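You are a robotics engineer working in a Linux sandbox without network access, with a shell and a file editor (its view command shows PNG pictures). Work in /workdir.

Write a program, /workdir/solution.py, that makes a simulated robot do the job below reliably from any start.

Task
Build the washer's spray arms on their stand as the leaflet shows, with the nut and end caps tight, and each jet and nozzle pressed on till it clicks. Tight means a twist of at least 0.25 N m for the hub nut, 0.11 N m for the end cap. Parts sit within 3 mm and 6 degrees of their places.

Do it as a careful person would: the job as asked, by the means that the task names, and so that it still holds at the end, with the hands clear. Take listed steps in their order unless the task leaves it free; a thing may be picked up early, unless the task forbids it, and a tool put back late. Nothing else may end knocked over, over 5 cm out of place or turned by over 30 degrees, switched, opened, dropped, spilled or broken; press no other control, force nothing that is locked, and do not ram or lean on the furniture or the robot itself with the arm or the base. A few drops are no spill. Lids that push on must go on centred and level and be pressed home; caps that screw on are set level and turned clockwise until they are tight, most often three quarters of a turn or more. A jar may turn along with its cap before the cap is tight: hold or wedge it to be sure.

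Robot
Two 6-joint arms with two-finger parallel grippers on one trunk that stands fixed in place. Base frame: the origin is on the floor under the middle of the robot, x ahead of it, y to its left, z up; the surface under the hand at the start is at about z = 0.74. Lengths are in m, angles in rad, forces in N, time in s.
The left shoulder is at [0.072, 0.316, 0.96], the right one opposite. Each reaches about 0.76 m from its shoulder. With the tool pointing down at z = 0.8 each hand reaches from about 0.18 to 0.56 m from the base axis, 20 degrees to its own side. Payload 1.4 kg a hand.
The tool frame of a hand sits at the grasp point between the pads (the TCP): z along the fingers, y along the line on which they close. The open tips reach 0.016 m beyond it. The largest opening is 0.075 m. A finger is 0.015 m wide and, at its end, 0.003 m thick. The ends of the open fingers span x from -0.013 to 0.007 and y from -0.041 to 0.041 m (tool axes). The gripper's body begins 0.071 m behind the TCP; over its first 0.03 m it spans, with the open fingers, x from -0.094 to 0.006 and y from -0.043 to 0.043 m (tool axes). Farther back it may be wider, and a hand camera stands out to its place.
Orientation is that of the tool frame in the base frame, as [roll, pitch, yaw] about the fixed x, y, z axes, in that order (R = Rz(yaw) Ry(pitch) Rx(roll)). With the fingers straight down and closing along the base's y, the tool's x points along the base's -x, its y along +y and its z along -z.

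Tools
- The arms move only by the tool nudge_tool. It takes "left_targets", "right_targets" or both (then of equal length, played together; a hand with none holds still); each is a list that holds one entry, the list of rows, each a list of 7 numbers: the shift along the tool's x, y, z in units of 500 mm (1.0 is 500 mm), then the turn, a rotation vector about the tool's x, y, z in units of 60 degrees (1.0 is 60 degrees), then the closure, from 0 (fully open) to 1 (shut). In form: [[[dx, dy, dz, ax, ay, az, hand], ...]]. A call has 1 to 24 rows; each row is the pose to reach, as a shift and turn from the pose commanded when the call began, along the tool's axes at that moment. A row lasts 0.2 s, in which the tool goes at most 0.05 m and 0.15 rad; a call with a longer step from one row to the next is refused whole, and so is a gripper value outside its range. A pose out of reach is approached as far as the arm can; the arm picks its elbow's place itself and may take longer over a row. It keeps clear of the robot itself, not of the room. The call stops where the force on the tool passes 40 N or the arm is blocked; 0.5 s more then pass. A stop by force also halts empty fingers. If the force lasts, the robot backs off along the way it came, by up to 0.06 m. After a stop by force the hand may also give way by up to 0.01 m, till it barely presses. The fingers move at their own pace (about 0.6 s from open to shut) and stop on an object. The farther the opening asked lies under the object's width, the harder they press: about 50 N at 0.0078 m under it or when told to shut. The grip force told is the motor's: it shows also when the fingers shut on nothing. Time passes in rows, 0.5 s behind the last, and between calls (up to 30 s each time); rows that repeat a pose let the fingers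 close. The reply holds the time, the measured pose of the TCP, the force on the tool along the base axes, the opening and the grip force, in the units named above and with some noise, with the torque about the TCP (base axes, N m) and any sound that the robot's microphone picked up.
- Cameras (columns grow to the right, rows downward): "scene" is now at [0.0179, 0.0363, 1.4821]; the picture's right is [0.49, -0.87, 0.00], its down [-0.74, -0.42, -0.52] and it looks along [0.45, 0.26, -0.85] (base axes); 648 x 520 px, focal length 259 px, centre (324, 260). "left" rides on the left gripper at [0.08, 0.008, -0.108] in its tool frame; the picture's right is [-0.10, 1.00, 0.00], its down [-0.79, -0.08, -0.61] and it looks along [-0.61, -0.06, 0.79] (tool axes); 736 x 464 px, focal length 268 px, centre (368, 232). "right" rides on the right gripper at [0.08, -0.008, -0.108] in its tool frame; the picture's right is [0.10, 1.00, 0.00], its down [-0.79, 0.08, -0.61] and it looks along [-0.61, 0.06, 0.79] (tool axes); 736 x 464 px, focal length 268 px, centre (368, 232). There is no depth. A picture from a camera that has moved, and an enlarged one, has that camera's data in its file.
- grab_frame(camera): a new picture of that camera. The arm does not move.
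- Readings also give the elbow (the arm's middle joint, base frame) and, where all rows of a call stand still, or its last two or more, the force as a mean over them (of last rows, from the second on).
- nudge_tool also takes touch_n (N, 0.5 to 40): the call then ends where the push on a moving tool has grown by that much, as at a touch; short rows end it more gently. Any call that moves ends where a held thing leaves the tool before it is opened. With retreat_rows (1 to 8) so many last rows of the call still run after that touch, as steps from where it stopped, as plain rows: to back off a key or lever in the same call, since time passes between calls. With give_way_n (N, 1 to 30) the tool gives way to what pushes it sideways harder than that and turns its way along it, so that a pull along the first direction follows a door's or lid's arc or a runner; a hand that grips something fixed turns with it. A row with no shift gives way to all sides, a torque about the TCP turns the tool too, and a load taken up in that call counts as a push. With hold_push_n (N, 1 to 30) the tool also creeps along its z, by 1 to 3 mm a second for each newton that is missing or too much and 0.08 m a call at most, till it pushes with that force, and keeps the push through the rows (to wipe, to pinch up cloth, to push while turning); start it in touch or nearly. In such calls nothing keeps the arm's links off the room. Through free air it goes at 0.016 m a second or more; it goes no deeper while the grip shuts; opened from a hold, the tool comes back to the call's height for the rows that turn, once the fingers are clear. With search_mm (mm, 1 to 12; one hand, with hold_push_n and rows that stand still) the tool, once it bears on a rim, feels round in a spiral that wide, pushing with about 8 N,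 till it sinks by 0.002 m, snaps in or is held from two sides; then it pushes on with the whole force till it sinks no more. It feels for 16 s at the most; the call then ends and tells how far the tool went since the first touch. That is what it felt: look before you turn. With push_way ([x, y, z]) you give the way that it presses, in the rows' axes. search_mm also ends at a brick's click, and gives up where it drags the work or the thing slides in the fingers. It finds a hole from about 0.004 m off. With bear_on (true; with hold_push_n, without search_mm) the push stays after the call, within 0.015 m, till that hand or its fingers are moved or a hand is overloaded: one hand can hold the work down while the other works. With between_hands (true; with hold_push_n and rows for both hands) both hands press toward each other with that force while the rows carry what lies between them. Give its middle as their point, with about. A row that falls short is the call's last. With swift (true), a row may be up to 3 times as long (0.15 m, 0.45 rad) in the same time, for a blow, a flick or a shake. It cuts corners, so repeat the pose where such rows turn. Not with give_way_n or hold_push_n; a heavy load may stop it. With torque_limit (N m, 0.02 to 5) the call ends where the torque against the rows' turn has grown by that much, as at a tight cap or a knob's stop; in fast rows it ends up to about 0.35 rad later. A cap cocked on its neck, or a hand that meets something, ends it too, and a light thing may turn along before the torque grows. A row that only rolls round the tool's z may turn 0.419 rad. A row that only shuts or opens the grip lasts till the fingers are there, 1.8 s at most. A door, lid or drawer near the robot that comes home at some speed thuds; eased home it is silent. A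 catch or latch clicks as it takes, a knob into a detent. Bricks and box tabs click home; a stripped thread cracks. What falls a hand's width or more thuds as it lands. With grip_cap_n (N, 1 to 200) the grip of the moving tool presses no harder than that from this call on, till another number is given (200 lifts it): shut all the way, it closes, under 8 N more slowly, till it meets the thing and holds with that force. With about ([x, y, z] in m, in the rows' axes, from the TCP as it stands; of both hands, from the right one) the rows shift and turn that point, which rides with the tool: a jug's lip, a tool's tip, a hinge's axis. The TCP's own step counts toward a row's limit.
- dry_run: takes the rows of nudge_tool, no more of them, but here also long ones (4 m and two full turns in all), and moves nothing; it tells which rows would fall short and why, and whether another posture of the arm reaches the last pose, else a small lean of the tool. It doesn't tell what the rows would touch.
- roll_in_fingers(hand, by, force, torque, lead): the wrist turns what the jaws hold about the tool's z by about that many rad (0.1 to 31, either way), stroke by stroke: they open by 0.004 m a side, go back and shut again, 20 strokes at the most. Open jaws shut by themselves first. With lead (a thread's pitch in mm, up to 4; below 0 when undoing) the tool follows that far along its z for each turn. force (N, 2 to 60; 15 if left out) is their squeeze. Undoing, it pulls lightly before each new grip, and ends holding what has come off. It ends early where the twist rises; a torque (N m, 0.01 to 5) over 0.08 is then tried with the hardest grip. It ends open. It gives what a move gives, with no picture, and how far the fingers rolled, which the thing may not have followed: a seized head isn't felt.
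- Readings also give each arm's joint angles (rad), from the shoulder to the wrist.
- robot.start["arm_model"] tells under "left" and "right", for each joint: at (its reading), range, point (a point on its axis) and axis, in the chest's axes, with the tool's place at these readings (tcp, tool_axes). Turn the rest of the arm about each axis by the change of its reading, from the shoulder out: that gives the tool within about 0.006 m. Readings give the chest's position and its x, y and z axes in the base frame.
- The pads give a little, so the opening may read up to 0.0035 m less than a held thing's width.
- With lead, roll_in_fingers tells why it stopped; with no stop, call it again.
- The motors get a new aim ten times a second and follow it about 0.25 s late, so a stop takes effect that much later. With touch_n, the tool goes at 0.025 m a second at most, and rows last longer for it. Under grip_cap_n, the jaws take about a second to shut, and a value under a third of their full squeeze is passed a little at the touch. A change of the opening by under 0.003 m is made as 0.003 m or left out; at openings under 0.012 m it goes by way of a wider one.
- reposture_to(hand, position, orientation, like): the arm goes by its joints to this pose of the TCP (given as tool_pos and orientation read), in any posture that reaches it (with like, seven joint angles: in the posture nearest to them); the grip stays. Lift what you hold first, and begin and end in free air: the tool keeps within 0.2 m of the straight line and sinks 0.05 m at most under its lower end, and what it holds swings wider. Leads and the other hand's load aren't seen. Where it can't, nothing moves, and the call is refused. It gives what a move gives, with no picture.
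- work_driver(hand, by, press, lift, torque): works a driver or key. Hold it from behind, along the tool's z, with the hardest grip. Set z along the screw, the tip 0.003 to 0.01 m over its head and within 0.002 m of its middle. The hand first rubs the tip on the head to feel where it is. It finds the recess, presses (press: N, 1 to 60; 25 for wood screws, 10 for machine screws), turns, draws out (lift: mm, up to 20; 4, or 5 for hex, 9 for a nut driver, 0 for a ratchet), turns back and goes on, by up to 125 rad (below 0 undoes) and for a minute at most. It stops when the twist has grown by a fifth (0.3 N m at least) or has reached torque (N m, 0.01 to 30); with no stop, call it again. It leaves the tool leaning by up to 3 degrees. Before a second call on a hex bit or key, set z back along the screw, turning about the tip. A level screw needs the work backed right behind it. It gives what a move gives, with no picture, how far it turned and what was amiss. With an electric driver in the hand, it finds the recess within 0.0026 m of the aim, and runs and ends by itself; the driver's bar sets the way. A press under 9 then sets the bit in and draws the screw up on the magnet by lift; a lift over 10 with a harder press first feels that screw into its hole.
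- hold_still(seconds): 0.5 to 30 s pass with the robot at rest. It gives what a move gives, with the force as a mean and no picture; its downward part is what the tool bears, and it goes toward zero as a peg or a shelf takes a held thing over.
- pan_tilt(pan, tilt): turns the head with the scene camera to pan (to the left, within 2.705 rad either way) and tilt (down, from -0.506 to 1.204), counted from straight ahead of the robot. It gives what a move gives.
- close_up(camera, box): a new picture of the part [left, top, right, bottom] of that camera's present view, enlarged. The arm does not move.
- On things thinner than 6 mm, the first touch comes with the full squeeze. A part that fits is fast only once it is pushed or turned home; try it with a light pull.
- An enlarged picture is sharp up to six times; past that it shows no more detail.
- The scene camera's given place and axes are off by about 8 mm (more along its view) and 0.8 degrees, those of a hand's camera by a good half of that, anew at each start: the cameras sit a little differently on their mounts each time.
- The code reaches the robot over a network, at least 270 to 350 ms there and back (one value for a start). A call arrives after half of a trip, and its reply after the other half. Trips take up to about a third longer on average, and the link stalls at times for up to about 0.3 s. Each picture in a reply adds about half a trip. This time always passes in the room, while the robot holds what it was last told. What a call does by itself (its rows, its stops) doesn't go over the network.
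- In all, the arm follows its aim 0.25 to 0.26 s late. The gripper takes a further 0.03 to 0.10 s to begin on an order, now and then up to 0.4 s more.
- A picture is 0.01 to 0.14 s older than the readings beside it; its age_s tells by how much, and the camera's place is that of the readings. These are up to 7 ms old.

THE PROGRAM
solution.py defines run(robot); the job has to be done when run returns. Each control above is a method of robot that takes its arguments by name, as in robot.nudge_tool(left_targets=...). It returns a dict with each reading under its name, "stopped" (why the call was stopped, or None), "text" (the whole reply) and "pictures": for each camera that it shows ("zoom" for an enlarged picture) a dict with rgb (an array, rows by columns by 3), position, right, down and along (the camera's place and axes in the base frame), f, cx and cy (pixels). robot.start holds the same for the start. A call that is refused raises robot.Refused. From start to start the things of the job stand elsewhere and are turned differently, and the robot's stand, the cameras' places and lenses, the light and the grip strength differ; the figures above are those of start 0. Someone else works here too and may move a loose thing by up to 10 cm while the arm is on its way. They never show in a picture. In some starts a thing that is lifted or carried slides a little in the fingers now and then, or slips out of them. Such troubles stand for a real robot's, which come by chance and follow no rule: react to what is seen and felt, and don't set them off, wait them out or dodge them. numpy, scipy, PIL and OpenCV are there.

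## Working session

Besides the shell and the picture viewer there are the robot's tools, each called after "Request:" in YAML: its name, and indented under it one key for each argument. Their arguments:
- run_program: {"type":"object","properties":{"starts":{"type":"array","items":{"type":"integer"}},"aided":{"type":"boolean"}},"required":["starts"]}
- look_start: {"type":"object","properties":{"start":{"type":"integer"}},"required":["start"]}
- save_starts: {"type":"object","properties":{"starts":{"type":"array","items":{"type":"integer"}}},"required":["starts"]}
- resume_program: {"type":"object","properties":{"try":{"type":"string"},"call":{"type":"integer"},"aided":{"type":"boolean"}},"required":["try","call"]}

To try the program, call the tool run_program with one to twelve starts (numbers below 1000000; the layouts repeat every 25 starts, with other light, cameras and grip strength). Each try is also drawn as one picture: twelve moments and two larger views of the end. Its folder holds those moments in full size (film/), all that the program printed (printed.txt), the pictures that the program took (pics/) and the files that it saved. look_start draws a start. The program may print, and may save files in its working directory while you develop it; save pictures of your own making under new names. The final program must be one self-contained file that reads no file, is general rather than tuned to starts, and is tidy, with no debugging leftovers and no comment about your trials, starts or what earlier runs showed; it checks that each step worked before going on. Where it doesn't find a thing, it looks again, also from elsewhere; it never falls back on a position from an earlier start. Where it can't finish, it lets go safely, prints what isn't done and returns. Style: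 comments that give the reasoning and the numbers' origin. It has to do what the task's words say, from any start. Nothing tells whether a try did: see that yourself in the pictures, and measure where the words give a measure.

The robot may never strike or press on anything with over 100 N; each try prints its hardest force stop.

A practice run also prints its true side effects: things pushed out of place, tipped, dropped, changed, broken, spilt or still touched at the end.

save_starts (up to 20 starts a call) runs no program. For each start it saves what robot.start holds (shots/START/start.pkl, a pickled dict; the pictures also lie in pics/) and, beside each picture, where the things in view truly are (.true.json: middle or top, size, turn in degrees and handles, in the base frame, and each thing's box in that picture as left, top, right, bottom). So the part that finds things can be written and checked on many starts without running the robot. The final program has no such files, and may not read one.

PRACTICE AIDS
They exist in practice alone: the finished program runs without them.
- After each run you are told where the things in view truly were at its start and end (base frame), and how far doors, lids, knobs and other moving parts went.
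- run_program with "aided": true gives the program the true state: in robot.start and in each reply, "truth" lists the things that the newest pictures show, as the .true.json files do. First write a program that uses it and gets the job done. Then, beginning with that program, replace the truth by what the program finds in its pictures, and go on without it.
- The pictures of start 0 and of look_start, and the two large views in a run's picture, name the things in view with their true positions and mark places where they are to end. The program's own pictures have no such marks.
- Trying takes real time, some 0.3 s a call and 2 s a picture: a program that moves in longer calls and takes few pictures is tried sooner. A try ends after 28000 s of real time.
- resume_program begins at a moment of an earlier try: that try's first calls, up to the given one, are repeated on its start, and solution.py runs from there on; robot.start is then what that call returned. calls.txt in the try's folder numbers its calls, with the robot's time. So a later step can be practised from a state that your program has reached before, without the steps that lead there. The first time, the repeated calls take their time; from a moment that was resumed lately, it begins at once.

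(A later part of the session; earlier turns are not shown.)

```bash
cd /workdir; cat src/e_plan.py src/f_cal.py src/g_find.py
```

```text
from d_arm import *
# ---------------------------------------------------------------- room for the hand

CELL, CORNER, CELLS = 0.002, np.array([-0.3, -1.0]), (700, 1100)
PLATFORM = (0.165, 0.47, 0.885)     # front, half width and top of the robot's own body


def cells(X):
    return (np.asarray(X)[..., :2] - CORNER) / CELL


class Relief:
    """The height of everything on the table, as a map. All of it stands on the table, so a
    hand that is clear somewhere can also get there from straight above."""

    MARGINS = (0.002, 0.006, 0.012, 0.024)

    def __init__(self, fixed, things):
        self.heights = fixed.copy()
        for shape, T in things:
            for piece in shape:
                if isinstance(piece, Solid):
                    X = apply(T, piece.points)
                    corners = cv2.convexHull(np.rint(cells(X)[:, ::-1]).astype(np.int32))
                    u, v, w, h = cv2.boundingRect(corners)
                    window = self.heights[max(v, 0):v + h, max(u, 0):u + w]
                    layer = cv2.fillConvexPoly(np.zeros_like(window), corners - [max(u, 0), max(v, 0)],
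                                               float(X[:, 2].max())) if window.size else 0
                    np.maximum(window, layer, out=window)
        disc = lambda r: cv2.getStructuringElement(cv2.MORPH_ELLIPSE, (2 * round(r / CELL) + 1,) * 2)
        self.widened = [cv2.dilate(self.heights, disc(r)) for r in self.MARGINS]

    def height(self, X, margin):
        """The highest thing within MARGINS[margin] of each point."""
        i, j = np.moveaxis(np.clip(np.rint(cells(X)).astype(int), 0, np.array(CELLS) - 1), -1, 0)
        return self.widened[margin][i, j]

    def gap(self, X, margin):
        """The least height of each row of points over it."""
        return (X[..., 2] - self.height(X, margin)).min(-1)


def finger_points(shut, wide):
    """Points on the fingers' edges while they go from wide to shut: near the tips, and above."""
    points = []
    for z in (16, 11, 5, -2, -10, -20, -31, -42, -52, -62):
        back, front, thick = (np.interp(-z, [-f[0] for f in FINGER], [f[k] for f in FINGER]) for k in (1, 2, 3))
        points += [(x, side * y, z) for x in (back, front) + ((0,) if z == 16 else ()) for side in (1, -1)
                   for y in (shut / MM / 2 + 2, wide / MM / 2 + thick)]
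    points = np.array(points) * MM
    return points[points[:, 2] > 0], points[points[:, 2] < 0]


# The palm, the camera on its bar, and the wrist motors, in the tool's axes.
BODY = np.array([(x, y, -68) for x in (-95, -70, -45, -22, 0) for y in (-42, -21, 0, 21, 42)]
                + [(x, y, z) for x, z in ((101, -127), (83, -107), (73, -125)) for y in (-22, 0, 22)]
                + [(x, 0, -120) for x in (15, 35, 55)]
                + [(-44 + 62 * np.cos(a), 62 * np.sin(a), z) for z in (-160, -200)
                   for a in np.arange(12) * np.pi / 6]) * MM


def forearm_points(side, q):
    """Points along the underside of the arm, from the elbow to the wrist."""
    lean, slope = q[..., 1, None], (q[..., 1] + q[..., 2] - KINK)[..., None]
    along = np.linspace(0, FOREARM, 8)
    r = 0.02 + UPPER_ARM * np.sin(lean) + along * np.sin(slope)
    z = UPPER_ARM * np.cos(lean) + along * np.cos(slope) - 0.06
    return np.stack([r * np.cos(q[..., :1]), r * np.sin(q[..., :1]), z], -1) + shoulder(side)


def effort(arm, T, relief, shut, wide):
    """How awkward each of these poses is for the arm: infinite if out of reach or blocked,
    else growing as the joints near their stops or the hand nears something."""
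    q = arm.roughly(T)
    room = leeway(arm.side, q)
    cost = np.full(len(T), np.inf)
    k = room > 0.1
    T, q, room = T[k], q[k], room[k]
    tips, fingers = (apply(T, points) for points in finger_points(shut, wide))
    body = np.concatenate([apply(T, BODY), forearm_points(arm.side, q)], 1)
    # The tips may brush what the part stands on; the rest has to stay above everything.
    blocked = (relief.gap(tips, 0) < -2.2 * MM) | (relief.gap(fingers, 0) < 2 * MM) | (relief.gap(body, 2) < 2 * MM)
    near = (1.0 * (relief.gap(tips, 1) < -2.2 * MM) + 1.0 * (relief.gap(fingers, 1) < 4 * MM)
            + 0.3 * (relief.gap(fingers, 2) < 4 * MM) + 0.7 * (relief.gap(body, 3) < 10 * MM))
    cost[k] = np.where(blocked, np.inf, 0.2 / room + near + 3 * T[:, 2, 1] ** 2)
    return cost


def in_sight(relief, eyes, X):
    """Whether nothing stands between each eye and the point X."""
    rays = unit(eyes - X)[:, None] * np.arange(0.03, 0.13, 0.004)[:, None]
    return relief.gap(X + rays, 1) > 0


def raised(arm, T, by):
    """The pose that much higher, drawn in toward the shoulder as far as the reach demands."""
    inward = unit((shoulder(arm.side) - T[:3, 3]) * [1, 1, 0])
    options = shift(T, by * (UP + np.linspace(0, 1, 11)[:, None] * inward))
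    room = leeway(arm.side, arm.roughly(options))
    enough = room >= min(0.15, leeway(arm.side, arm.roughly(T)), room.max()) - 1e-9
    return options[np.argmax(enough)]


def travel(arm, goal, relief, rest=2):
    """Up, across by the joints, and down; as low as is safe, so that a part that slips out
    does not fall far."""
    hand = np.vstack(finger_points(arm.width, arm.width) + (BODY,))
    load = np.zeros((0, 3)) if arm.held is None else apply(arm.held.grip, arm.held.kind.skin)
    start, base, twist = arm.T, arm.base, arm.twist(arm.q, 0)
    lifts = (0, 0.02, 0.04, 0.07, 0.1, 0.14, 0.19)
    for up, down in sorted(itertools.product(lifts, lifts), key=sum):
        a, b = raised(arm, start, up), raised(arm, goal, down)
        ends = arm.roughly(np.array([a, b]))
        if leeway(arm.side, ends).min() < 0.02:
            continue
        way = np.linspace(*ends, 4 + int(np.abs(ends[1] - ends[0]).max() / 0.03))
        T = base @ np.array([forward(arm.side, q + twist)[0] for q in way])
        points = np.concatenate([apply(T, np.vstack([hand, load])), forearm_points(arm.side, way)], 1)
        if relief.gap(points, 3).min() > 0.012:
            rise = [arm.angles(P) for P in steps(start, a, 0.03, 0.1)] if up else [arm.q]
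            sink = [arm.angles(P) for P in [b] + (steps(b, goal, 0.025, 0.1) if down else [])]
            # The arm runs a quarter second late, so it waits a row at each corner.
            corner = lambda q, lift: [q] * (2 if lift else 1)
            path = rise + corner(rise[-1], up) + arm.sweep(rise[-1], sink[0]) + corner(sink[0], down) + sink[1:]
            return arm.follow(path, rest)
    raise Trouble('no free way for the %s arm' % arm.hand)


# ---------------------------------------------------------------- grips

TILTS = np.arange(-180, 180, 5) * DEG


def grip_pose(kind, tilt):
    """The tool in the part's frame, `tilt` off its axis. The pads are to cover as much of that
    axis as they can while the corners of the tips, 7 mm to each side, keep off whatever the
    part may stand or lie on."""
    sin, cos = np.sin(tilt), np.cos(tilt)
    height = kind.bite + 7 * MM * abs(sin)
    height = kind.height / 2 if abs(cos) < 0.2 else height if cos > 0 else kind.height - height
    deep = np.sign(sin) * min(6.5 * MM * abs(sin) ** 1.5, kind.radius - 1.5 * MM - 7 * MM * abs(cos))
    R = pointing(0, tilt)
    return pose(R, [deep, 0, height] - R @ TIP)


def opening(kind, roomy):
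    return min(kind.width + (0.018 if roomy else 0.009), OPEN)


def spin_level(T):
    """A round part turned about its axis so that its y is level."""
    z = T[:3, 2]
    y = unit(np.cross(UP, z)) if norm(z[:2]) > 1e-3 else np.array([0., 1, 0])
    return pose(np.c_[np.cross(y, z), y, z], T[:3, 3])


def stances(arm, kind, T, relief, spins=24, extra=None):
    """For each tilt of the grip: the least effort of holding the part where it is at T, the
    tool's pose for it, and whether the fingers may open wide there."""
    turns = np.arange(spins) * 2 * np.pi / spins if kind.round else np.array([0, np.pi])
    grips = np.array([grip_pose(kind, tilt) for tilt in TILTS])
    P = (spin_level(T) if kind.round else T) @ pose(rz(turns))[None] @ grips[:, None]
    cost = np.full((2,) + P.shape[:2], np.inf)
    k = (P[..., 2, 2] < -np.cos(66 * DEG)) & (np.abs(P[..., 2, 1]) < (0.5 if kind.round else 0.8))
    k &= (np.abs(TILTS) <= kind.most_tilt + 1e-6)[:, None]
    if k.any():
        more = 0 if extra is None else extra(arm, P[k])
        for roomy in (0, 1):
            cost[roomy][k] = effort(arm, P[k], relief, kind.width, opening(kind, roomy)) + more + 0.6 * (1 - roomy)
    spin, rows = cost.min(0).argmin(1), np.arange(len(TILTS))
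    return cost.min(0)[rows, spin], P[rows, spin], cost[:, rows, spin].argmin(0)


def viewpoints(arm, X, relief, distance=0.2):
    """Poses from which the hand's camera sees X past the fingertips, the best first."""
    toward = heading_of(X - shoulder(arm.side))
    heading, tilt, far = (a.ravel() for a in np.meshgrid(np.arange(-90, 91, 15) * DEG, np.arange(-15, 50, 10) * DEG,
                                                         distance * np.array([1, 1.2, 1.5, 2])))
    R = pointing(toward + heading, tilt)
    sight = R @ arm.lens[:3, :3] @ unit(np.array([0, -0.36, 1]))
    T = pose(R, X - sight * far[:, None] - R @ arm.lens[:3, 3])
    cost = effort(arm, T, relief, OPEN, OPEN) + 3 * far / distance + 3 * sight[:, 2] + 0.2 * np.abs(heading)
    cost += 3 * np.maximum(0, 0.35 - angle_between(sight, -UP))      # a slant shows which end is up
    low = relief.gap(apply(T, np.vstack(finger_points(OPEN, OPEN) + (BODY,))), 3) < 0.025
    cost[low | ~in_sight(relief, apply(T, [arm.lens[:3, 3]])[:, 0], X)] = np.inf
    return [T[i] for i in np.argsort(cost) if np.isfinite(cost[i])]

from e_plan import *
# ---------------------------------------------------------------- calibration

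def sight_stand(view, T, reach, swing):
    """The stand's pose in this view, if it is within `reach` and the angle `swing` of T, and the
    weight matrix of that pose; None if it is not seen well."""
    plate, grain = STAND.shape[:1], 2 * MM if reach > 0.02 else MM
    search = Search(view.patch(T[:3, 3], 0.14 + reach, grain), BLUE)
    turns = np.arange(-(swing // (3 * DEG)), swing / (3 * DEG)) * 3 * DEG
    tries = [search.best(plate, moved(T, np.r_[view.T[:3, 2] * d, UP * a]), reach)
             for a in turns for d in ((-0.02, 0, 0.02) if reach > 0.04 else (0,))]
    T0 = T  #DBG
    T = expected = max(tries, key=lambda t: t[0])[1]
    prior = stiffness(np.eye(3), 0.02, 0.06)
    T = refine([view], plate, T, expected, prior, grain * np.array([6, 4, 2.5, 1.5]), BLUE)[0]
    T, share, H = refine([view], STAND.shape, T, expected, prior, [0.003, 0.002, 0.0015], count=400)
    say('   stand', mmdeg(diff(T, T0)), round(share, 2))  #DBG
    return (T, H) if share > 0.65 else None


def fit_errors(arm):
    """The arm's errors under which all its sightings of the stand agree."""
    for tolerance in (1e4, 100, 30, 30):
        H = np.diag(arm.SPREAD ** -2.)
        pull = H @ (arm.USUAL - arm.errors)
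        for q, play, stand, relative, W in arm.sightings:
            tool = arm.true_pose(q, play)
            camera, at = tool @ arm.lens, stand[:3, 3]
            rigid = lambda R, centre: np.block([[R, np.cross(R.T, at - centre).T], [0 * R, R]])
            Jq = jacobian(arm.side, q + arm.twist(q, play), apply(inv(arm.base), at))
            J = W @ np.c_[Jq, rigid(tool[:3, :3], camera[:3, 3]), rigid(np.eye(3), shoulder(arm.side)),
                          Jq * weight_torques(arm.side, q), -Jq * play]
            miss = W @ diff(stand, camera @ relative)
            w = 1 / (1 + miss @ miss / tolerance)
            H += w * J.T @ J
            pull += w * J.T @ miss
        arm.errors += np.linalg.solve(H, pull)


def calibration_postures(arm, X, relief, count):
    """Postures as unlike each other as can be, from which the camera has X clear of the fingers."""
    n = 20000
    draw = np.random.default_rng(0).uniform
    toward, reach = heading_of(X - shoulder(arm.side)) + draw(-0.9, 0.9, n), draw(0.2, 0.62, n)
    place = shoulder(arm.side) + np.c_[reach * np.cos(toward), reach * np.sin(toward), draw(-0.04, 0.04, n)]
    T = pose(pointing(toward + draw(-0.5, 0.5, n), draw(-20, 50, n) * DEG) @ rz(draw(-100, 100, n) * DEG), place)
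    c = (inv(T @ arm.lens) @ np.r_[X, 1])[:, :3]
    near = max(0.42, norm(X - shoulder(arm.side)) - 0.2)
    T = T[(c[:, 2] > 0.15) & (norm(c) < near) & (np.abs(c[:, 0] / c[:, 2]) < 0.7) & (np.abs(c[:, 1] / c[:, 2] + 0.42) < 0.16)]
    q = arm.roughly(T)
    high = relief.gap(apply(T, np.vstack(finger_points(OPEN, OPEN) + (BODY,))), 3) > 0.04
    q = q[high & (leeway(arm.side, q) > 0.25)]
    if len(q) < count:
        raise Trouble('the %s hand cannot get a view of the stand' % arm.hand)
    chosen = [q[norm(q - q.mean(0)).argmin()]]
    while len(chosen) < count:
        chosen.append(q[norm(q[:, None] - chosen).min(1).argmax()])
    tour = [chosen.pop(0)]
    while chosen:
        tour.append(chosen.pop(int(norm(np.array(chosen) - tour[-1]).argmin())))
    return tour


def calibrate(arm, stand, relief):
    """The readings are some degrees off. Pictures of the stand from unlike postures tell how."""
    for q in calibration_postures(arm, stand[:3, 3], relief, 10):
        travel(arm, arm.true_pose(q, 0), relief, rest=3)
        view = arm.look(stand[:3, 3] + 0.03 * UP, 0.45 if len(arm.sightings) < 3 else 0.26)
        seen = sight_stand(view, stand, *((0.07, 10 * DEG) if len(arm.sightings) < 5 else (0.02, DEG)))
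        if seen:
            # Beyond the picture's own error, a posture repeats to about 0.4 mm and 0.1 degrees.
            spread = np.linalg.inv(seen[1]) + np.diag([0.4 * MM] * 3 + [0.1 * DEG] * 3) ** 2
            arm.sightings.append((arm.q, arm.play, stand, inv(view.T) @ seen[0], np.linalg.inv(np.linalg.cholesky(spread))))
            fit_errors(arm)
    say('calibrated', arm.hand, (arm.errors[:6] / DEG).round(1), mmdeg(arm.errors[6:12]), mmdeg(arm.errors[12:18]), (arm.errors[18:] / DEG).round(2))  #DBG
    if len(arm.sightings) < 5:
        raise Trouble('the %s hand did not find the stand' % arm.hand)

from f_cal import *
# ---------------------------------------------------------------- parts seen from close by

class Part:
    """A part at the pose T; `grip` is its pose in the tool while held, `seat` where it was mounted."""

    def __init__(self, kind, T):
        self.kind, self.T, self.grip, self.seat = kind, T, None, None

    @property
    def middle(self):
        return middle(self.kind, self.T)


def middle(kind, T):
    return apply(T, [0, 0, kind.height / 2])


def resting(kind, R, X, ground):
    """The pose with the axes R that has its middle over X and its lowest point on the ground."""
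    T = pose(R, X - R[:, 2] * kind.height / 2)
    return shift(T, (ground - apply(T, kind.points)[:, 2].min()) * UP)


def attitudes(kind, R):
    """The ways that a part may have come to rest: on an end, on its side, or leaning on an edge."""
    if not kind.round:
        return [rz(yaw * DEG) @ R @ rx(roll * DEG) for yaw in (-6, -3, 0, 3, 6) for roll in (-20, 0, 20)]
    leans = ((0, 1), (22, 8), (55, 10), (90, 16), (125, 10), (158, 8), (180, 1))
    return [rz(2 * np.pi * k / n) @ ry(lean * DEG) for lean, n in leans[:4 if kind.reversible else None] for k in range(n)]


def locate(view, kind, X, ground, reach, turns):
    """The rating and the pose of a part that rests within `reach` of X, turned in one of these ways."""
    grain = np.clip(kind.radius / 28, 0.35 * MM, MM)
    search = Search(view.patch(X, kind.radius + kind.height / 2 + reach, grain), kind.tint)
    tries = sorted((search.best(kind.shape, resting(kind, R, X, ground), reach) for R in turns), key=lambda t: -t[0])
    # The readings leave the height of the ground uncertain by 3 mm.
    prior = stiffness(np.eye(3), [0.02, 0.02, 0.003], 0.15 if len(turns) > 1 else 0.03)
    found = []
    for _, T in tries[:4]:
        centre = middle(kind, T)
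        level = middle(kind, resting(kind, T[:3, :3], centre, ground))[2]
        T = shift(T, view.on_level(view.project(centre), level) - centre)
        T = refine([view], kind.shape, T, T, prior, grain * np.array([5, 3, 2, 1.2]), kind.tint, kind.edge_count)[0]
        found.append((search.map(kind.shape, T, 0, kind.edge_count)[0, 0], T))
    say('      locate', kind.name, [(round(float(t[0]), 2), round(float(f[0]), 2), round(angle_between(f[1][:3, 2], UP) / DEG)) for t, f in zip(tries, found)])  #DBG
    return max(found, key=lambda f: f[0])
```

```bash
cd /workdir; cat src/h_bench.py src/i_hands.py src/j_mount.py
```

```text
from g_find import *
# ---------------------------------------------------------------- the bench as a whole

class Seat:
    """Where a part belongs: at (x, z) on the stand or on an arm, going on over a tip at `entry`."""

    def __init__(self, kind, on, x, z, entry, yaw=0):
        self.kind, self.on, self.part = kind, on, None
        self.T, self.depth = pose(rz(yaw * DEG), np.array([x, 0, z]) * MM), (entry - z) * MM


def leaflet():
    """The seats in the leaflet's order."""
    column = [Seat(RING, None, 0, 40, 101), Seat(WASH_ARM, None, 0, 49, 101), Seat(SPACER, None, 0, 69, 101),
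              Seat(RINSE_ARM, None, 0, 88, 101, 90), Seat(WASHER, None, 0, 102, 123), Seat(NUT, None, 0, 105.5, 123)]
    return (column + [Seat(CAP, column[1], x, 20, 30) for x in NECK_X]
            + [Seat(JET, column[1], x, 20, 28) for x in JET_X] + [Seat(NOZZLE, column[3], x, 14, 22) for x in NOZZLE_X])


STUD_TOP = 0.123


def level(T):
    return pose(rz(heading_of(T[:3, 0])), [*T[:2, 3], TABLE])


class Bench:
    """What is known of the table: its fixed relief, the stand, the parts and their seats."""

    def __init__(self, fixed, stand, parts):
        self.fixed, self.stand, self.parts = fixed, Part(STAND, stand), parts
        self.seats, self.reserved = leaflet(), []

    def loose(self, kind=None):
        return [p for p in self.parts if p.seat is None and p.grip is None and kind in (None, p.kind)]

    def place_of(self, seat, stand=None):
        """A seat's pose in the base frame; for None, the stand's."""
        if seat is None:
            return self.stand.T if stand is None else stand
        return self.place_of(seat.on, stand) @ seat.T

    def note(self, seat, T):
        """Notes where a mounted arm was seen, which has some play on the post, or else the stand."""
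        if seat is None:
            self.stand.T = level(T)
        else:
            self.stand.T = level(pose(self.stand.T[:3, :3], T[:3, 3]))
            seat.T = pose(rz(heading_of(T[:3, 0]) - heading_of(self.stand.T[:3, 0])), seat.T[:3, 3])

    def assembly(self, *but, around=None):
        """The stand and what is on it; `around` gives a seat and the pose in which its carrier was seen."""
        stand = self.stand.T if around is None else around[1] @ inv(self.place_of(around[0].on, np.eye(4)))
        mounted = [(s.kind.shape, self.place_of(s, stand)) for s in self.seats if s.part and s.part not in but]
        return mounted + ([] if self.stand in but else [(STAND.shape, stand)])

    def relief(self, *but, more=()):
        things = [(p.kind.shape, p.T) for p in self.loose() if p not in but]
        return Relief(self.fixed, self.assembly(*but) + things + list(more))

    def ground(self, X):
        i, j = np.clip(np.rint(cells(X)).astype(int), 0, np.array(CELLS) - 1).T
        return self.fixed[i, j]

    def lay(self, part, T):
        """Notes a part's pose, which the arm's errors may have put below the ground."""
        X = apply(T, part.kind.points)
        lowest = X[X[:, 2].argmin()]
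        part.T = shift(T, max(0, min(self.ground(lowest), self.ground(middle(part.kind, T))) - lowest[2]) * UP)


# ---------------------------------------------------------------- planning a part's way

MOVE = 3.       # each pick and put costs as much as this much awkwardness


def free_spots(bench, part, count=6):
    """Places on the bare table that are easy to reach and leave the hand room, well apart."""
    relief = bench.relief(part, more=bench.reserved)
    x, y = (a.ravel() for a in np.meshgrid(np.arange(0.2, 0.62, 0.02), np.arange(-0.8, 0.9, 0.02)))
    X = np.c_[x, y, np.full(len(x), TABLE)]
    around = lambda r: relief.height(X[:, None] + circle(r / MM, 0, n=12), 3).max(1) - TABLE
    reach = np.array([norm((X - shoulder(side))[:, :2]) for side in SIDES.values()])
    cost = ((reach.min(0) - 0.36) / 0.1) ** 2 + 20 * around(0.05) + 8 * around(0.1) + 2 * norm(X - part.middle)
    cost[np.maximum(around(0), around(min(part.kind.radius, 0.03))) > MM] = np.inf
    spots = []
    while len(spots) < count and np.isfinite(cost.min()):
        spots.append(X[cost.argmin()])
        cost[norm(X - spots[-1]) < 0.09] = np.inf
    return spots


def lay_downs(bench, part):
    """Poses in which the part could be laid down on its way."""
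    kind, turns = part.kind, [np.eye(3)]
    if not kind.round:
        turns = [rz(a) for a in np.arange(6) * np.pi / 6]
    elif part.T[2, 2] < 0.7:
        turns += [rx(np.pi)] + [rz(a) @ ry(np.pi / 2) for a in np.arange(8) * np.pi / 4]
    poses = [resting(kind, R, X, TABLE) for X in free_spots(bench, part, 6 if kind.round else 20) for R in turns]
    if kind.round:
        return poses
    relief = bench.relief(part, more=bench.reserved)
    return [T for T in poses if relief.height(apply(T, kind.skin), 2).max() < TABLE + MM][:12]


def mounting_stances(arm, bench, seat, relief):
    """As `stances`, for a part on its seat. The hand camera has to see the seat past the part."""
    T = bench.place_of(seat)
    tip = T[:3, 3] + seat.depth * UP

    def extra(arm, P):
        high = shift(P, (seat.depth + GAP) * UP)
        eyes = apply(high, [arm.lens[:3, 3]])[:, 0]
        return np.where(leeway(arm.side, arm.roughly(high)) > 0.08, 4. * ~in_sight(relief, eyes, tip), np.inf)

    cost, P, roomy = stances(arm, seat.kind, T, relief, extra=extra)
    cost += ((TILTS - 5 * DEG) / (20 * DEG)) ** 2
    allowed = (TILTS > -16 * DEG) & (TILTS < 41 * DEG)
    return np.where(allowed, cost, np.inf), P, roomy


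GAP = 0.03      # a part hovers this far over its seat's tip, so that the camera sees both


def next_move(arms, bench, part, seat):
    """The first leg of the cheapest way of the part to its seat, or, without one, to any free
    spot. Gives the arm, its stance for the pick and the put, and the pose to lay the part down
    in (None for the seat itself)."""
    kind, relief = part.kind, bench.relief(part)
    picks = [stances(arm, kind, part.T, relief) for arm in arms]
    if not any(np.isfinite(pick[0]).any() for pick in picks):
        raise OutOfReach('no hand can take the %s where it lies' % kind.name)

    def best(picks, puts, slants):
        """A part may be let go slanting by a few steps of tilt; it falls on its face then."""
        options = []
        for arm, pick, put in zip(arms, picks, puts):
            for slant in slants:
                total = pick[0] + np.roll(put[0], -slant) + 0.3 * slant ** 2 + MOVE
                i = total.argmin()
                j = (i + slant) % len(TILTS)
                options.append((total[i], arm, (pick[1][i], pick[2][i]), (put[1][j], put[2][j])))
        return min(options, key=lambda option: option[0])

    mounts = seat and [mounting_stances(arm, bench, seat, relief) for arm in arms]
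    options = [best(picks, mounts, (0,)) + (None,)] if seat else []
    if not options or options[0][0] > 2 * MOVE + 3:
        poses = lay_downs(bench, part)
        stops = [[stances(arm, kind, T, relief) for arm in arms] for T in poses]
        slants = range(-3, 4) if kind.round else range(-2, 3)
        rest = np.array([best(stop, mounts, (0,))[0] if seat else MOVE * (1 - T[2, 2]) for stop, T in zip(stops, poses)])
        if seat and len(poses) and part.T[2, 2] < 0.7:
            table = np.array([[stance[0] for stance in stop] for stop in stops])
            eased = np.min([np.roll(table, -s, 2) + 0.3 * s ** 2 for s in slants], 0)
            legs = (table[:, None] + eased[None]).min((2, 3)) + MOVE
            for _ in range(3):
                rest = np.minimum(rest, (legs + rest).min(1))
        for stop, T, left in zip(stops, poses, rest):
            leg = best(picks, stop, slants)
            options.append((leg[0] + left,) + leg[1:] + (T,))
    choice = min(options, key=lambda option: option[0], default=(np.inf,))
    if not np.isfinite(choice[0]):
        raise Trouble('found no way for the %s' % kind.name)
    say('   plan', kind.name, round(choice[0], 1), choice[1].hand, 'tilts', [round(angle_between(s[0][:3, 2], -UP) / DEG) for s in choice[2:4]], 'roomy', choice[2][1], choice[3][1], 'to', None if choice[4] is None else (choice[4][:3, 3], choice[4][:3, 2]))  #DBG
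    return choice[1:]


def plan_stand(arms, bench):
    """The nut and the caps need a hand that points straight down, which it does only within
    0.44 m of its shoulder. Gives the arm, its grip on the post, and the stand's poses on the
    way to a place where all seats are that near."""
    start, plate = bench.stand.T, oblong(100, 70, 0, 15)
    plate = np.vstack([plate, (plate + np.roll(plate, 1, 0)) / 2])
    x, y, yaw = (a.ravel() for a in np.meshgrid(np.arange(0.24, 0.5, 0.01), np.arange(-0.2, 0.21, 0.02) + start[1, 3],
                                                np.arange(-40, 41, 5) * DEG))
    goals = pose(rz(yaw) @ start[:3, :3], np.c_[x, y, np.full(len(x), TABLE)])
    # The fingers can turn the stand only while it slides, by about 3 rad a metre.
    length = norm(goals[:, :3, 3] - start[:3, 3])
    cost = np.where(np.abs(yaw) < 3 * length, 2 * yaw ** 2 + 2 * length, np.inf)
    for seat in bench.seats[5:]:
        X = bench.place_of(seat, goals)[:, :3, 3]
        reach = np.min([norm((X - shoulder(side))[:, :2]) for side in SIDES.values()], 0)
        cost += ((reach - 0.3) / (0.14 if seat.kind in (NUT, CAP) else 0.2)) ** 6
        cost += (np.maximum(0, PLATFORM[0] + 0.09 - X[:, 0]) / 0.03) ** 2
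    ways = pose(rz(yaw[:, None] * SHARES) @ start[:3, :3],
                start[:3, 3] + (goals[:, None, :3, 3] - start[:3, 3]) * SHARES[:, None])
    bare = Relief(bench.fixed, [])
    cost[bare.height(apply(ways[:, 2:], plate), 2).max((1, 2)) > TABLE + MM] = np.inf
    for part in bench.loose():
        cost += (1. if part.kind.round else 4.) * in_the_way(part, ways)
    relief = bench.relief(*bench.loose(), bench.stand)
    for way in ways[np.argsort(cost)[:min(200, np.isfinite(cost).sum())]]:
        options = []
        for arm, quarter, tilt in itertools.product(arms, range(4), np.arange(0, 50, 5) * DEG):
            grip = pose(rz(quarter * np.pi / 2)) @ grip_pose(STAND, tilt)
            options.append((effort(arm, way @ grip, relief, 0.018, 0.05).max() + tilt + quarter % 2, arm, grip))
        total, arm, grip = min(options, key=lambda option: option[0])
        if total < 5:
            return arm, grip, way
    raise Trouble('found no place for the stand within reach')


SHARES = np.linspace(0, 1, 9)


def in_the_way(part, ways):
    """Whether a part lies in the plate's path, or where the arms will hang over it."""
    X = apply(part.T, part.kind.skin if not part.kind.round else [[0, 0, 0]])
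    size = part.kind.width / 2 if part.kind.round else 0
    local = np.abs(apply(inv(ways), X))[..., :2] - size
    within = lambda local, a, b: np.all(local < (a, b), -1).any(-1)
    return within(local, 0.125, 0.095).any(-1) | within(local[..., -1, :, :], 0.2, 0.06) | within(local[..., -1, :, :], 0.05, 0.165)
from h_bench import *
# ---------------------------------------------------------------- taking and laying down

HOVER = 0.055
PARK = np.array([1.2, -0.5, 1.3, 1.2, 0, 0])        # folded at the robot's side, out of the head's view


def park(arm, bench):
    if not arm.parked:
        travel(arm, arm.true_pose(PARK * [arm.side, 1, 1, 1, 1, 1], 0), bench.relief(), rest=0)
        arm.parked = True


def go(arm, goal, bench, rest=3):
    """Only one arm is over the table at a time."""
    park(arm.other, bench)
    if arm.parked:
        arm.restate()       # a stop of the other arm resets this one's command, too
        arm.parked = False
    travel(arm, goal, bench.relief(), rest)


def span_of(kind, reach):
    return min(2 * (kind.radius + reach) + kind.height, 0.4)


def lowest(part):
    return apply(part.T, part.kind.points)[:, 2].min()


def inspect(arms, bench, part):
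    """Finds how a part lies, from close by, and where its neighbours are."""
    kind, relief = part.kind, bench.relief()
    arm = min(arms, key=lambda arm: norm(part.middle - shoulder(arm.side)))
    places = viewpoints(arm, part.middle + kind.height / 2 * UP, relief, 0.19 if kind.round else 0.24)
    for place in places[:1] + [P for P in places if angle_between(P[:3, 0], places[0][:3, 0]) > 0.7][:1]:
        go(arm, place, bench)
        view = arm.look(part.middle, span_of(kind, 0.025), bench.assembly())
        rating, T = locate(view, kind, part.middle, lowest(part), 0.02, attitudes(kind, part.T[:3, :3]))
        say('   inspect', kind.name, round(rating, 2), mmdeg(middle(kind, T) - part.middle), T[:3, 2], 'ground', round(lowest(Part(kind, T)), 4))  #DBG
        show(view, [(kind.shape, T)], 'inspect %s %.2f' % (kind.name, rating), count=kind.edge_count * 3); keep(view, 'inspect', kind=kind, pose=T)  #DBG
        if rating > kind.convincing:
            drift = (middle(kind, T) - part.middle) * [1, 1, 0]
            for other in bench.loose():
                if other is not part and norm(other.middle - part.middle) < 0.1:
                    other.T = shift(other.T, drift)
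            return bench.lay(part, T)
    raise Trouble('the %s is not where it was' % kind.name)


def see_grip(arm, view=None):
    """Measures how the part sits between the fingers. The pads centre and square it, but it may
    lie anywhere along them, and may swivel."""
    part, T = arm.held, arm.T
    kind, expected = part.kind, T @ part.grip
    view = view or arm.look(middle(kind, expected), span_of(kind, 0.012))
    grain = np.clip(kind.radius / 28, 0.3 * MM, MM)
    search = Search(view.patch(middle(kind, expected), min(kind.radius, 0.12) + 0.022, grain), kind.tint)
    start = search.best(kind.shape, expected, 0.008)[1]
    prior = stiffness(T[:3, :3], [0.004, 0.002, 0.004], [0.03, 0.1, 0.03])
    seen, share, H = refine([view], kind.shape, start, expected, prior, np.array([2, 1.3, 0.8, 0.5, 0.35]) * MM, kind.tint, 2 * kind.edge_count)
    rating = search.map(kind.shape, seen, 0, kind.edge_count)[0, 0]
    say('   grip', kind.name, round(rating, 2), round(share, 2), 'change', mmdeg(diff(inv(T) @ seen, part.grip)), 'middle', mmdeg(middle(kind, inv(T) @ seen)), 'sd', mmdeg(np.sqrt(np.diag(np.linalg.inv(H)))), 'width', arm.width)  #DBG
    show(view, [(kind.shape, seen)], 'grip %s %.2f' % (kind.name, rating), count=kind.edge_count * 3); keep(view, 'grip', kind=kind, pose=seen, tool=T, width=arm.width)  #DBG
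    if arm.width < kind.width - 0.005 or rating < kind.convincing - 0.15 and share < 0.5:
        raise Trouble('the %s is no longer in the fingers' % kind.name)
    part.grip = inv(T) @ seen


def pick(arm, bench, part, stance):
    kind, (goal, roomy) = part.kind, stance
    arm.jaws(opening(kind, roomy))
    go(arm, raised(arm, goal, HOVER), bench)
    view = arm.look(part.middle, span_of(kind, 0.016), bench.assembly())
    rating, T = locate(view, kind, part.middle, lowest(part), 0.012, [part.T[:3, :3]])
    say('   hover', kind.name, round(rating, 2), mmdeg(diff(T, part.T)))  #DBG
    show(view, [(kind.shape, T)], 'hover %s %.2f' % (kind.name, rating), count=kind.edge_count * 3); keep(view, 'hover', kind=kind, pose=T)  #DBG
    if rating < kind.convincing - 0.1:
        raise Trouble('the %s has been moved' % kind.name)
    goal = shift(goal, middle(kind, T) - part.middle) if kind.round else T @ inv(part.T) @ goal
    arm.line(raised(arm, goal, 0.03), raised(arm, goal, 0.006))
    arm.poise(goal, TIP, 1.3 * MM, kind.round and abs(part.T[2, 2]) > 0.9)
    arm.dip(goal, TIP)
    part.grip = inv(arm.T) @ T
    arm.jaws(0)
    say('   shut', arm.width, arm.reply[arm.hand + '_finger_force'], mmdeg(diff(arm.T, goal)))  #DBG
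    if not -0.004 < arm.width - kind.width < 0.002:
        part.grip = None
        arm.jaws(opening(kind, roomy))
        arm.line(raised(arm, arm.T, HOVER))
        raise Trouble('the fingers missed the %s' % kind.name)
    part.grip = shift(part.grip, [0, -middle(kind, part.grip)[1], 0])
    arm.held = part
    arm.line(raised(arm, arm.T, 0.04), rest=3)
    see_grip(arm)


def let_go(arm, roomy, rise=0.04):
    part = arm.held
    part.T = arm.T @ part.grip
    arm.jaws(opening(part.kind, roomy))
    arm.held = part.grip = None
    arm.line(raised(arm, arm.T, rise), rest=1)


def put(arm, bench, stance, T):
    part, (goal, roomy) = arm.held, stance
    kind = part.kind
    go(arm, raised(arm, goal, 0.04), bench)
    see_grip(arm)
    # Aiming 1.5 mm too low costs under a newton, and spares the part a fall.
    down = resting(kind, (goal @ part.grip)[:3, :3], middle(kind, T), TABLE - 1.5 * MM)
    goal = down @ inv(part.grip)
    arm.line(raised(arm, goal, 0.02), raised(arm, goal, 0.008))
    arm.dip(goal, TIP)
    say('   put', mmdeg(diff(arm.T, goal)))  #DBG
    let_go(arm, roomy)
    part.T = T


def drag_stand(arm, bench, grip, way):
    """Slides the stand along the table by its post."""
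    arm.jaws(0.05)
    go(arm, raised(arm, bench.stand.T @ grip, 0.1), bench)
    T = see_stand(arm, bench)
    goal = T @ grip
    arm.line(raised(arm, goal, 0.06), goal)
    arm.settle(goal, TIP, 2 * MM)
    arm.jaws(0)
    say('   post', arm.width, mmdeg(diff(arm.T, goal)))  #DBG
    if arm.width > 0.012:
        grip = inv(T) @ arm.T
        # The first steps only bend the soft joints, till they pull with the 20 N that it takes.
        path = steps(T, shift(way[-1], (T[2, 3] - TABLE) * UP), 0.02, 0.07)
        for P in path[:1] + path + path[-1:]:
            arm.strain(P @ grip)
            say('   dragged', mmdeg(diff(arm.T, P @ grip)), arm.reply[arm.hand + '_force'], arm.width)  #DBG
        arm.relax()
        bench.stand.T = level(arm.T @ inv(grip))
    arm.jaws(0.05)
    arm.line(raised(arm, arm.T, 0.1), rest=3)
    bench.stand.T = level(see_stand(arm, bench))


def see_stand(arm, bench):
    view = arm.look(bench.stand.T[:3, 3] + 0.03 * UP, 0.26, bench.assembly(bench.stand))
    seen = sight_stand(view, bench.stand.T, 0.025, 31 * DEG)
    show(view, [(STAND.shape, seen[0] if seen else bench.stand.T)], 'stand', count=1500)  #DBG
    if not seen:
        raise Trouble('the stand is not where it was')
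    return seen[0]
from i_hands import *
# ---------------------------------------------------------------- seats seen from close by

def see_seat(arm, bench, seat, before=None):
    """The pose of what carries the seat (the stand or an arm), as this arm sees it from where it
    is now, and a close-up. The longest thing in view tells the distance, the close-up the rest."""
    guide = seat.on or next((s for s in bench.seats[3::-2] if s.part and s is not seat), None)
    carried = inv(bench.place_of(guide)) @ bench.place_of(seat.on)
    expected = bench.place_of(seat.on) if before is None else before
    held = [(arm.held.kind.shape, arm.T @ arm.held.grip)] if arm.held else []
    tip = (expected @ seat.T)[:3, 3] + seat.depth * UP
    wide = arm.look(tip, 0.22)
    close = arm.look((tip + arm.T[:3, 3]) / 2, 0.05 + 2 * min(seat.kind.radius, 0.03))
    fingers = wide.hiders

    def hide_all_but(thing, carrier):
        wide.hiders = close.hiders = fingers + held + bench.assembly(thing, around=(seat, carrier))

    thing = guide.part if guide else bench.stand
    hide_all_but(thing, expected)
    shape, T = thing.kind.shape, expected @ inv(carried)
    search = Search(wide.patch(tip, 0.15, 0.8 * MM))
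    swings, depths = ((-4, -2, 0, 2, 4), (-0.005, 0, 0.005)) if before is None else ((-1.5, 0, 1.5), (0,))
    tries = sorted((search.best(shape, moved(T, np.r_[wide.T[:3, 2] * d, UP * a * DEG]), 0.014 if before is None else 0.006, 900)
                    for a in swings for d in depths), key=lambda t: -t[0])
    prior = stiffness(np.eye(3), 0.004, [0.012, 0.012, 0.03])
    fits = []
    for _, start in tries[:3]:
        hide_all_but(thing, start @ carried)
        T = refine([wide], shape, start, start, prior, np.array([3, 2, 1.5]) * MM, None, 1200)[0]
        fits.append(refine([wide, close], shape, T, start, prior, np.array([1.5, 1, 0.7, 0.5]) * MM, None, 1200))
        if fits[-1][1] > 0.75:
            break
    T, share, H = max(fits, key=lambda fit: fit[1])
    carrier = T @ carried
    say('   guide', [round(t[0], 2) for t in tries[:3]], [round(f[1], 2) for f in fits], mmdeg(diff(carrier @ seat.T, expected @ seat.T)), 'sd', mmdeg(np.sqrt(np.diag(np.linalg.inv(H)))))  #DBG
    if share < 0.45:
        for v in (wide, close): show(v, [(shape, T)], 'badseat', count=2000)  #DBG
        raise Trouble('the stand is not where it was')
    if guide and seat.on is None and not bench.seats[5].part:
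        # An arm has half a millimetre and two degrees of play on the post.
        first = carrier  #DBG
        hide_all_but(bench.stand, carrier)
        prior = stiffness(np.eye(3), 0.0004, [0.001, 0.001, 0.03])
        carrier, share, H = refine([wide, close], STAND.shape, carrier, carrier, prior, np.array([3, 2, 1.2, 0.7]) * MM, None, 1200)
        say('   post', round(share, 2), mmdeg(diff(carrier @ seat.T, first @ seat.T)))  #DBG
    for v in (wide, close): show(v, [(shape, T), ((seat.on.kind if seat.on else STAND).shape, carrier)] + held, 'seat %.2f' % share, count=2000); keep(v, 'seat%d' % (v is close), kind=seat.kind, pose=carrier, tool=arm.T, width=arm.width, seat=seat.T, held=arm.held and arm.held.kind, grip=arm.held and arm.held.grip)  #DBG
    bench.note(guide, T)
    close.hiders = fingers
    return carrier, close


def see_mounted(arm, bench, seat, carrier=None):
    """The pose of the seat's part as this arm sees it, and how far that is from the seat."""
    kind = seat.kind
    carrier, close = see_seat(arm, bench, seat, carrier)
    close.hiders = close.hiders + bench.assembly(seat.part, around=(seat, carrier))
    home = carrier @ seat.T
    grain = np.clip(kind.radius / 28, 0.3 * MM, MM)
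    search = Search(close.patch(middle(kind, home), min(kind.radius, 0.12) + 0.025, grain), kind.tint)
    heights = np.arange(-3, 14) * MM
    ratings = [search.map(kind.shape, shift(home, z * UP), 1, kind.edge_count).max() for z in heights]
    start = shift(home, heights[np.argmax(ratings)] * UP)
    prior = stiffness(np.eye(3), [0.001, 0.001, 0.004], 0.03)
    T, share, _ = refine([close], kind.shape, start, start, prior, np.array([1.5, 1, 0.7, 0.5]) * MM, kind.tint, 2 * kind.edge_count)
    rating = search.map(kind.shape, T, 0, kind.edge_count)[0, 0]
    off = diff(inv(carrier) @ T, seat.T)
    say('   mounted', kind.name, round(rating, 2), round(share, 2), mmdeg(off), np.round(ratings, 2))  #DBG
    show(close, [(kind.shape, T)], 'mounted %s %.2f' % (kind.name, rating), count=kind.edge_count * 3); keep(close, 'mounted', kind=kind, pose=T, carrier=carrier, seat=seat.T)  #DBG
    return (T, off) if rating > 0.3 else (None, None)


# ---------------------------------------------------------------- mounting

def tool_on(seat, carrier, part, near):
    """The tool's pose, as like `near` as can be, that has the part on its seat."""
    T, now = carrier @ seat.T, (near @ part.grip)[:3, :3]
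    if part.kind.round:
        axis = np.cross(now[:, 2], T[:3, 2])
        R = rotm(unit(axis) * angle_between(now[:, 2], T[:3, 2])) @ now
    else:
        R = T[:3, :3] @ rz(np.pi * (now[:, 0] @ T[:3, 0] < 0))
    return pose(R, T[:3, 3]) @ inv(part.grip)


def line_up(arm, bench, seat, near):
    """Brings the part to just over its seat's tip. Gives the tool's pose for the seated part."""
    part = arm.held
    tall = STUD_TOP - seat.T[2, 3] if seat.on is None else seat.depth
    hover = tall + GAP * (0.6 if tall > seat.depth + MM else 1)
    go(arm, raised(arm, tool_on(seat, bench.place_of(seat.on), part, near), hover), bench)
    carrier = see_seat(arm, bench, seat)[0]
    see_grip(arm)
    goal = tool_on(seat, carrier, part, near)
    arm.line(shift(goal, (tall + 0.014) * UP), shift(goal, (seat.depth + 0.008) * UP))
    arm.poise(shift(goal, seat.depth * UP), part.grip[:3, 3], 2 * MM, part.kind.round)
    carrier = see_seat(arm, bench, seat, carrier)[0]
    goal = tool_on(seat, carrier, part, near)
    arm.poise(shift(goal, (seat.depth - MM) * UP), part.grip[:3, 3], 0.7 * MM, part.kind.round)
    return goal, carrier


def press(arm):
    """Pushes the held plug home, no harder than it takes. Gives whether it clicked."""
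    for newtons in (5, 9, 13, 17, 21, 26, 31):
        arm.bear(newtons, arm.held.grip[:3, 3])
        say('      bear', newtons, mmdeg((arm.T @ arm.held.grip)[:3, 3]), arm.reply[arm.hand + '_force'], arm.width)  #DBG
        if 'snap' in arm.reply['text'] or 'click' in arm.reply['text']:
            return True
    return False


# ---------------------------------------------------------------- screwing

def turning_stance(arm, X):
    """The longest range through which the hand can roll while it points straight down at X,
    and its pose in the middle of that range."""
    spins = np.arange(-180, 180, 5) * DEG
    P = pose(pointing(heading_of(X - shoulder(arm.side)) + spins), X + TIP)
    free = leeway(arm.side, arm.roughly(P)) > 0.07
    runs = [list(run) for ok, run in itertools.groupby(range(len(P)), free.__getitem__) if ok]
    run = max(runs, key=len, default=[0])
    return (len(run) - 1) * 5 * DEG, P[run[len(run) // 2]]
```

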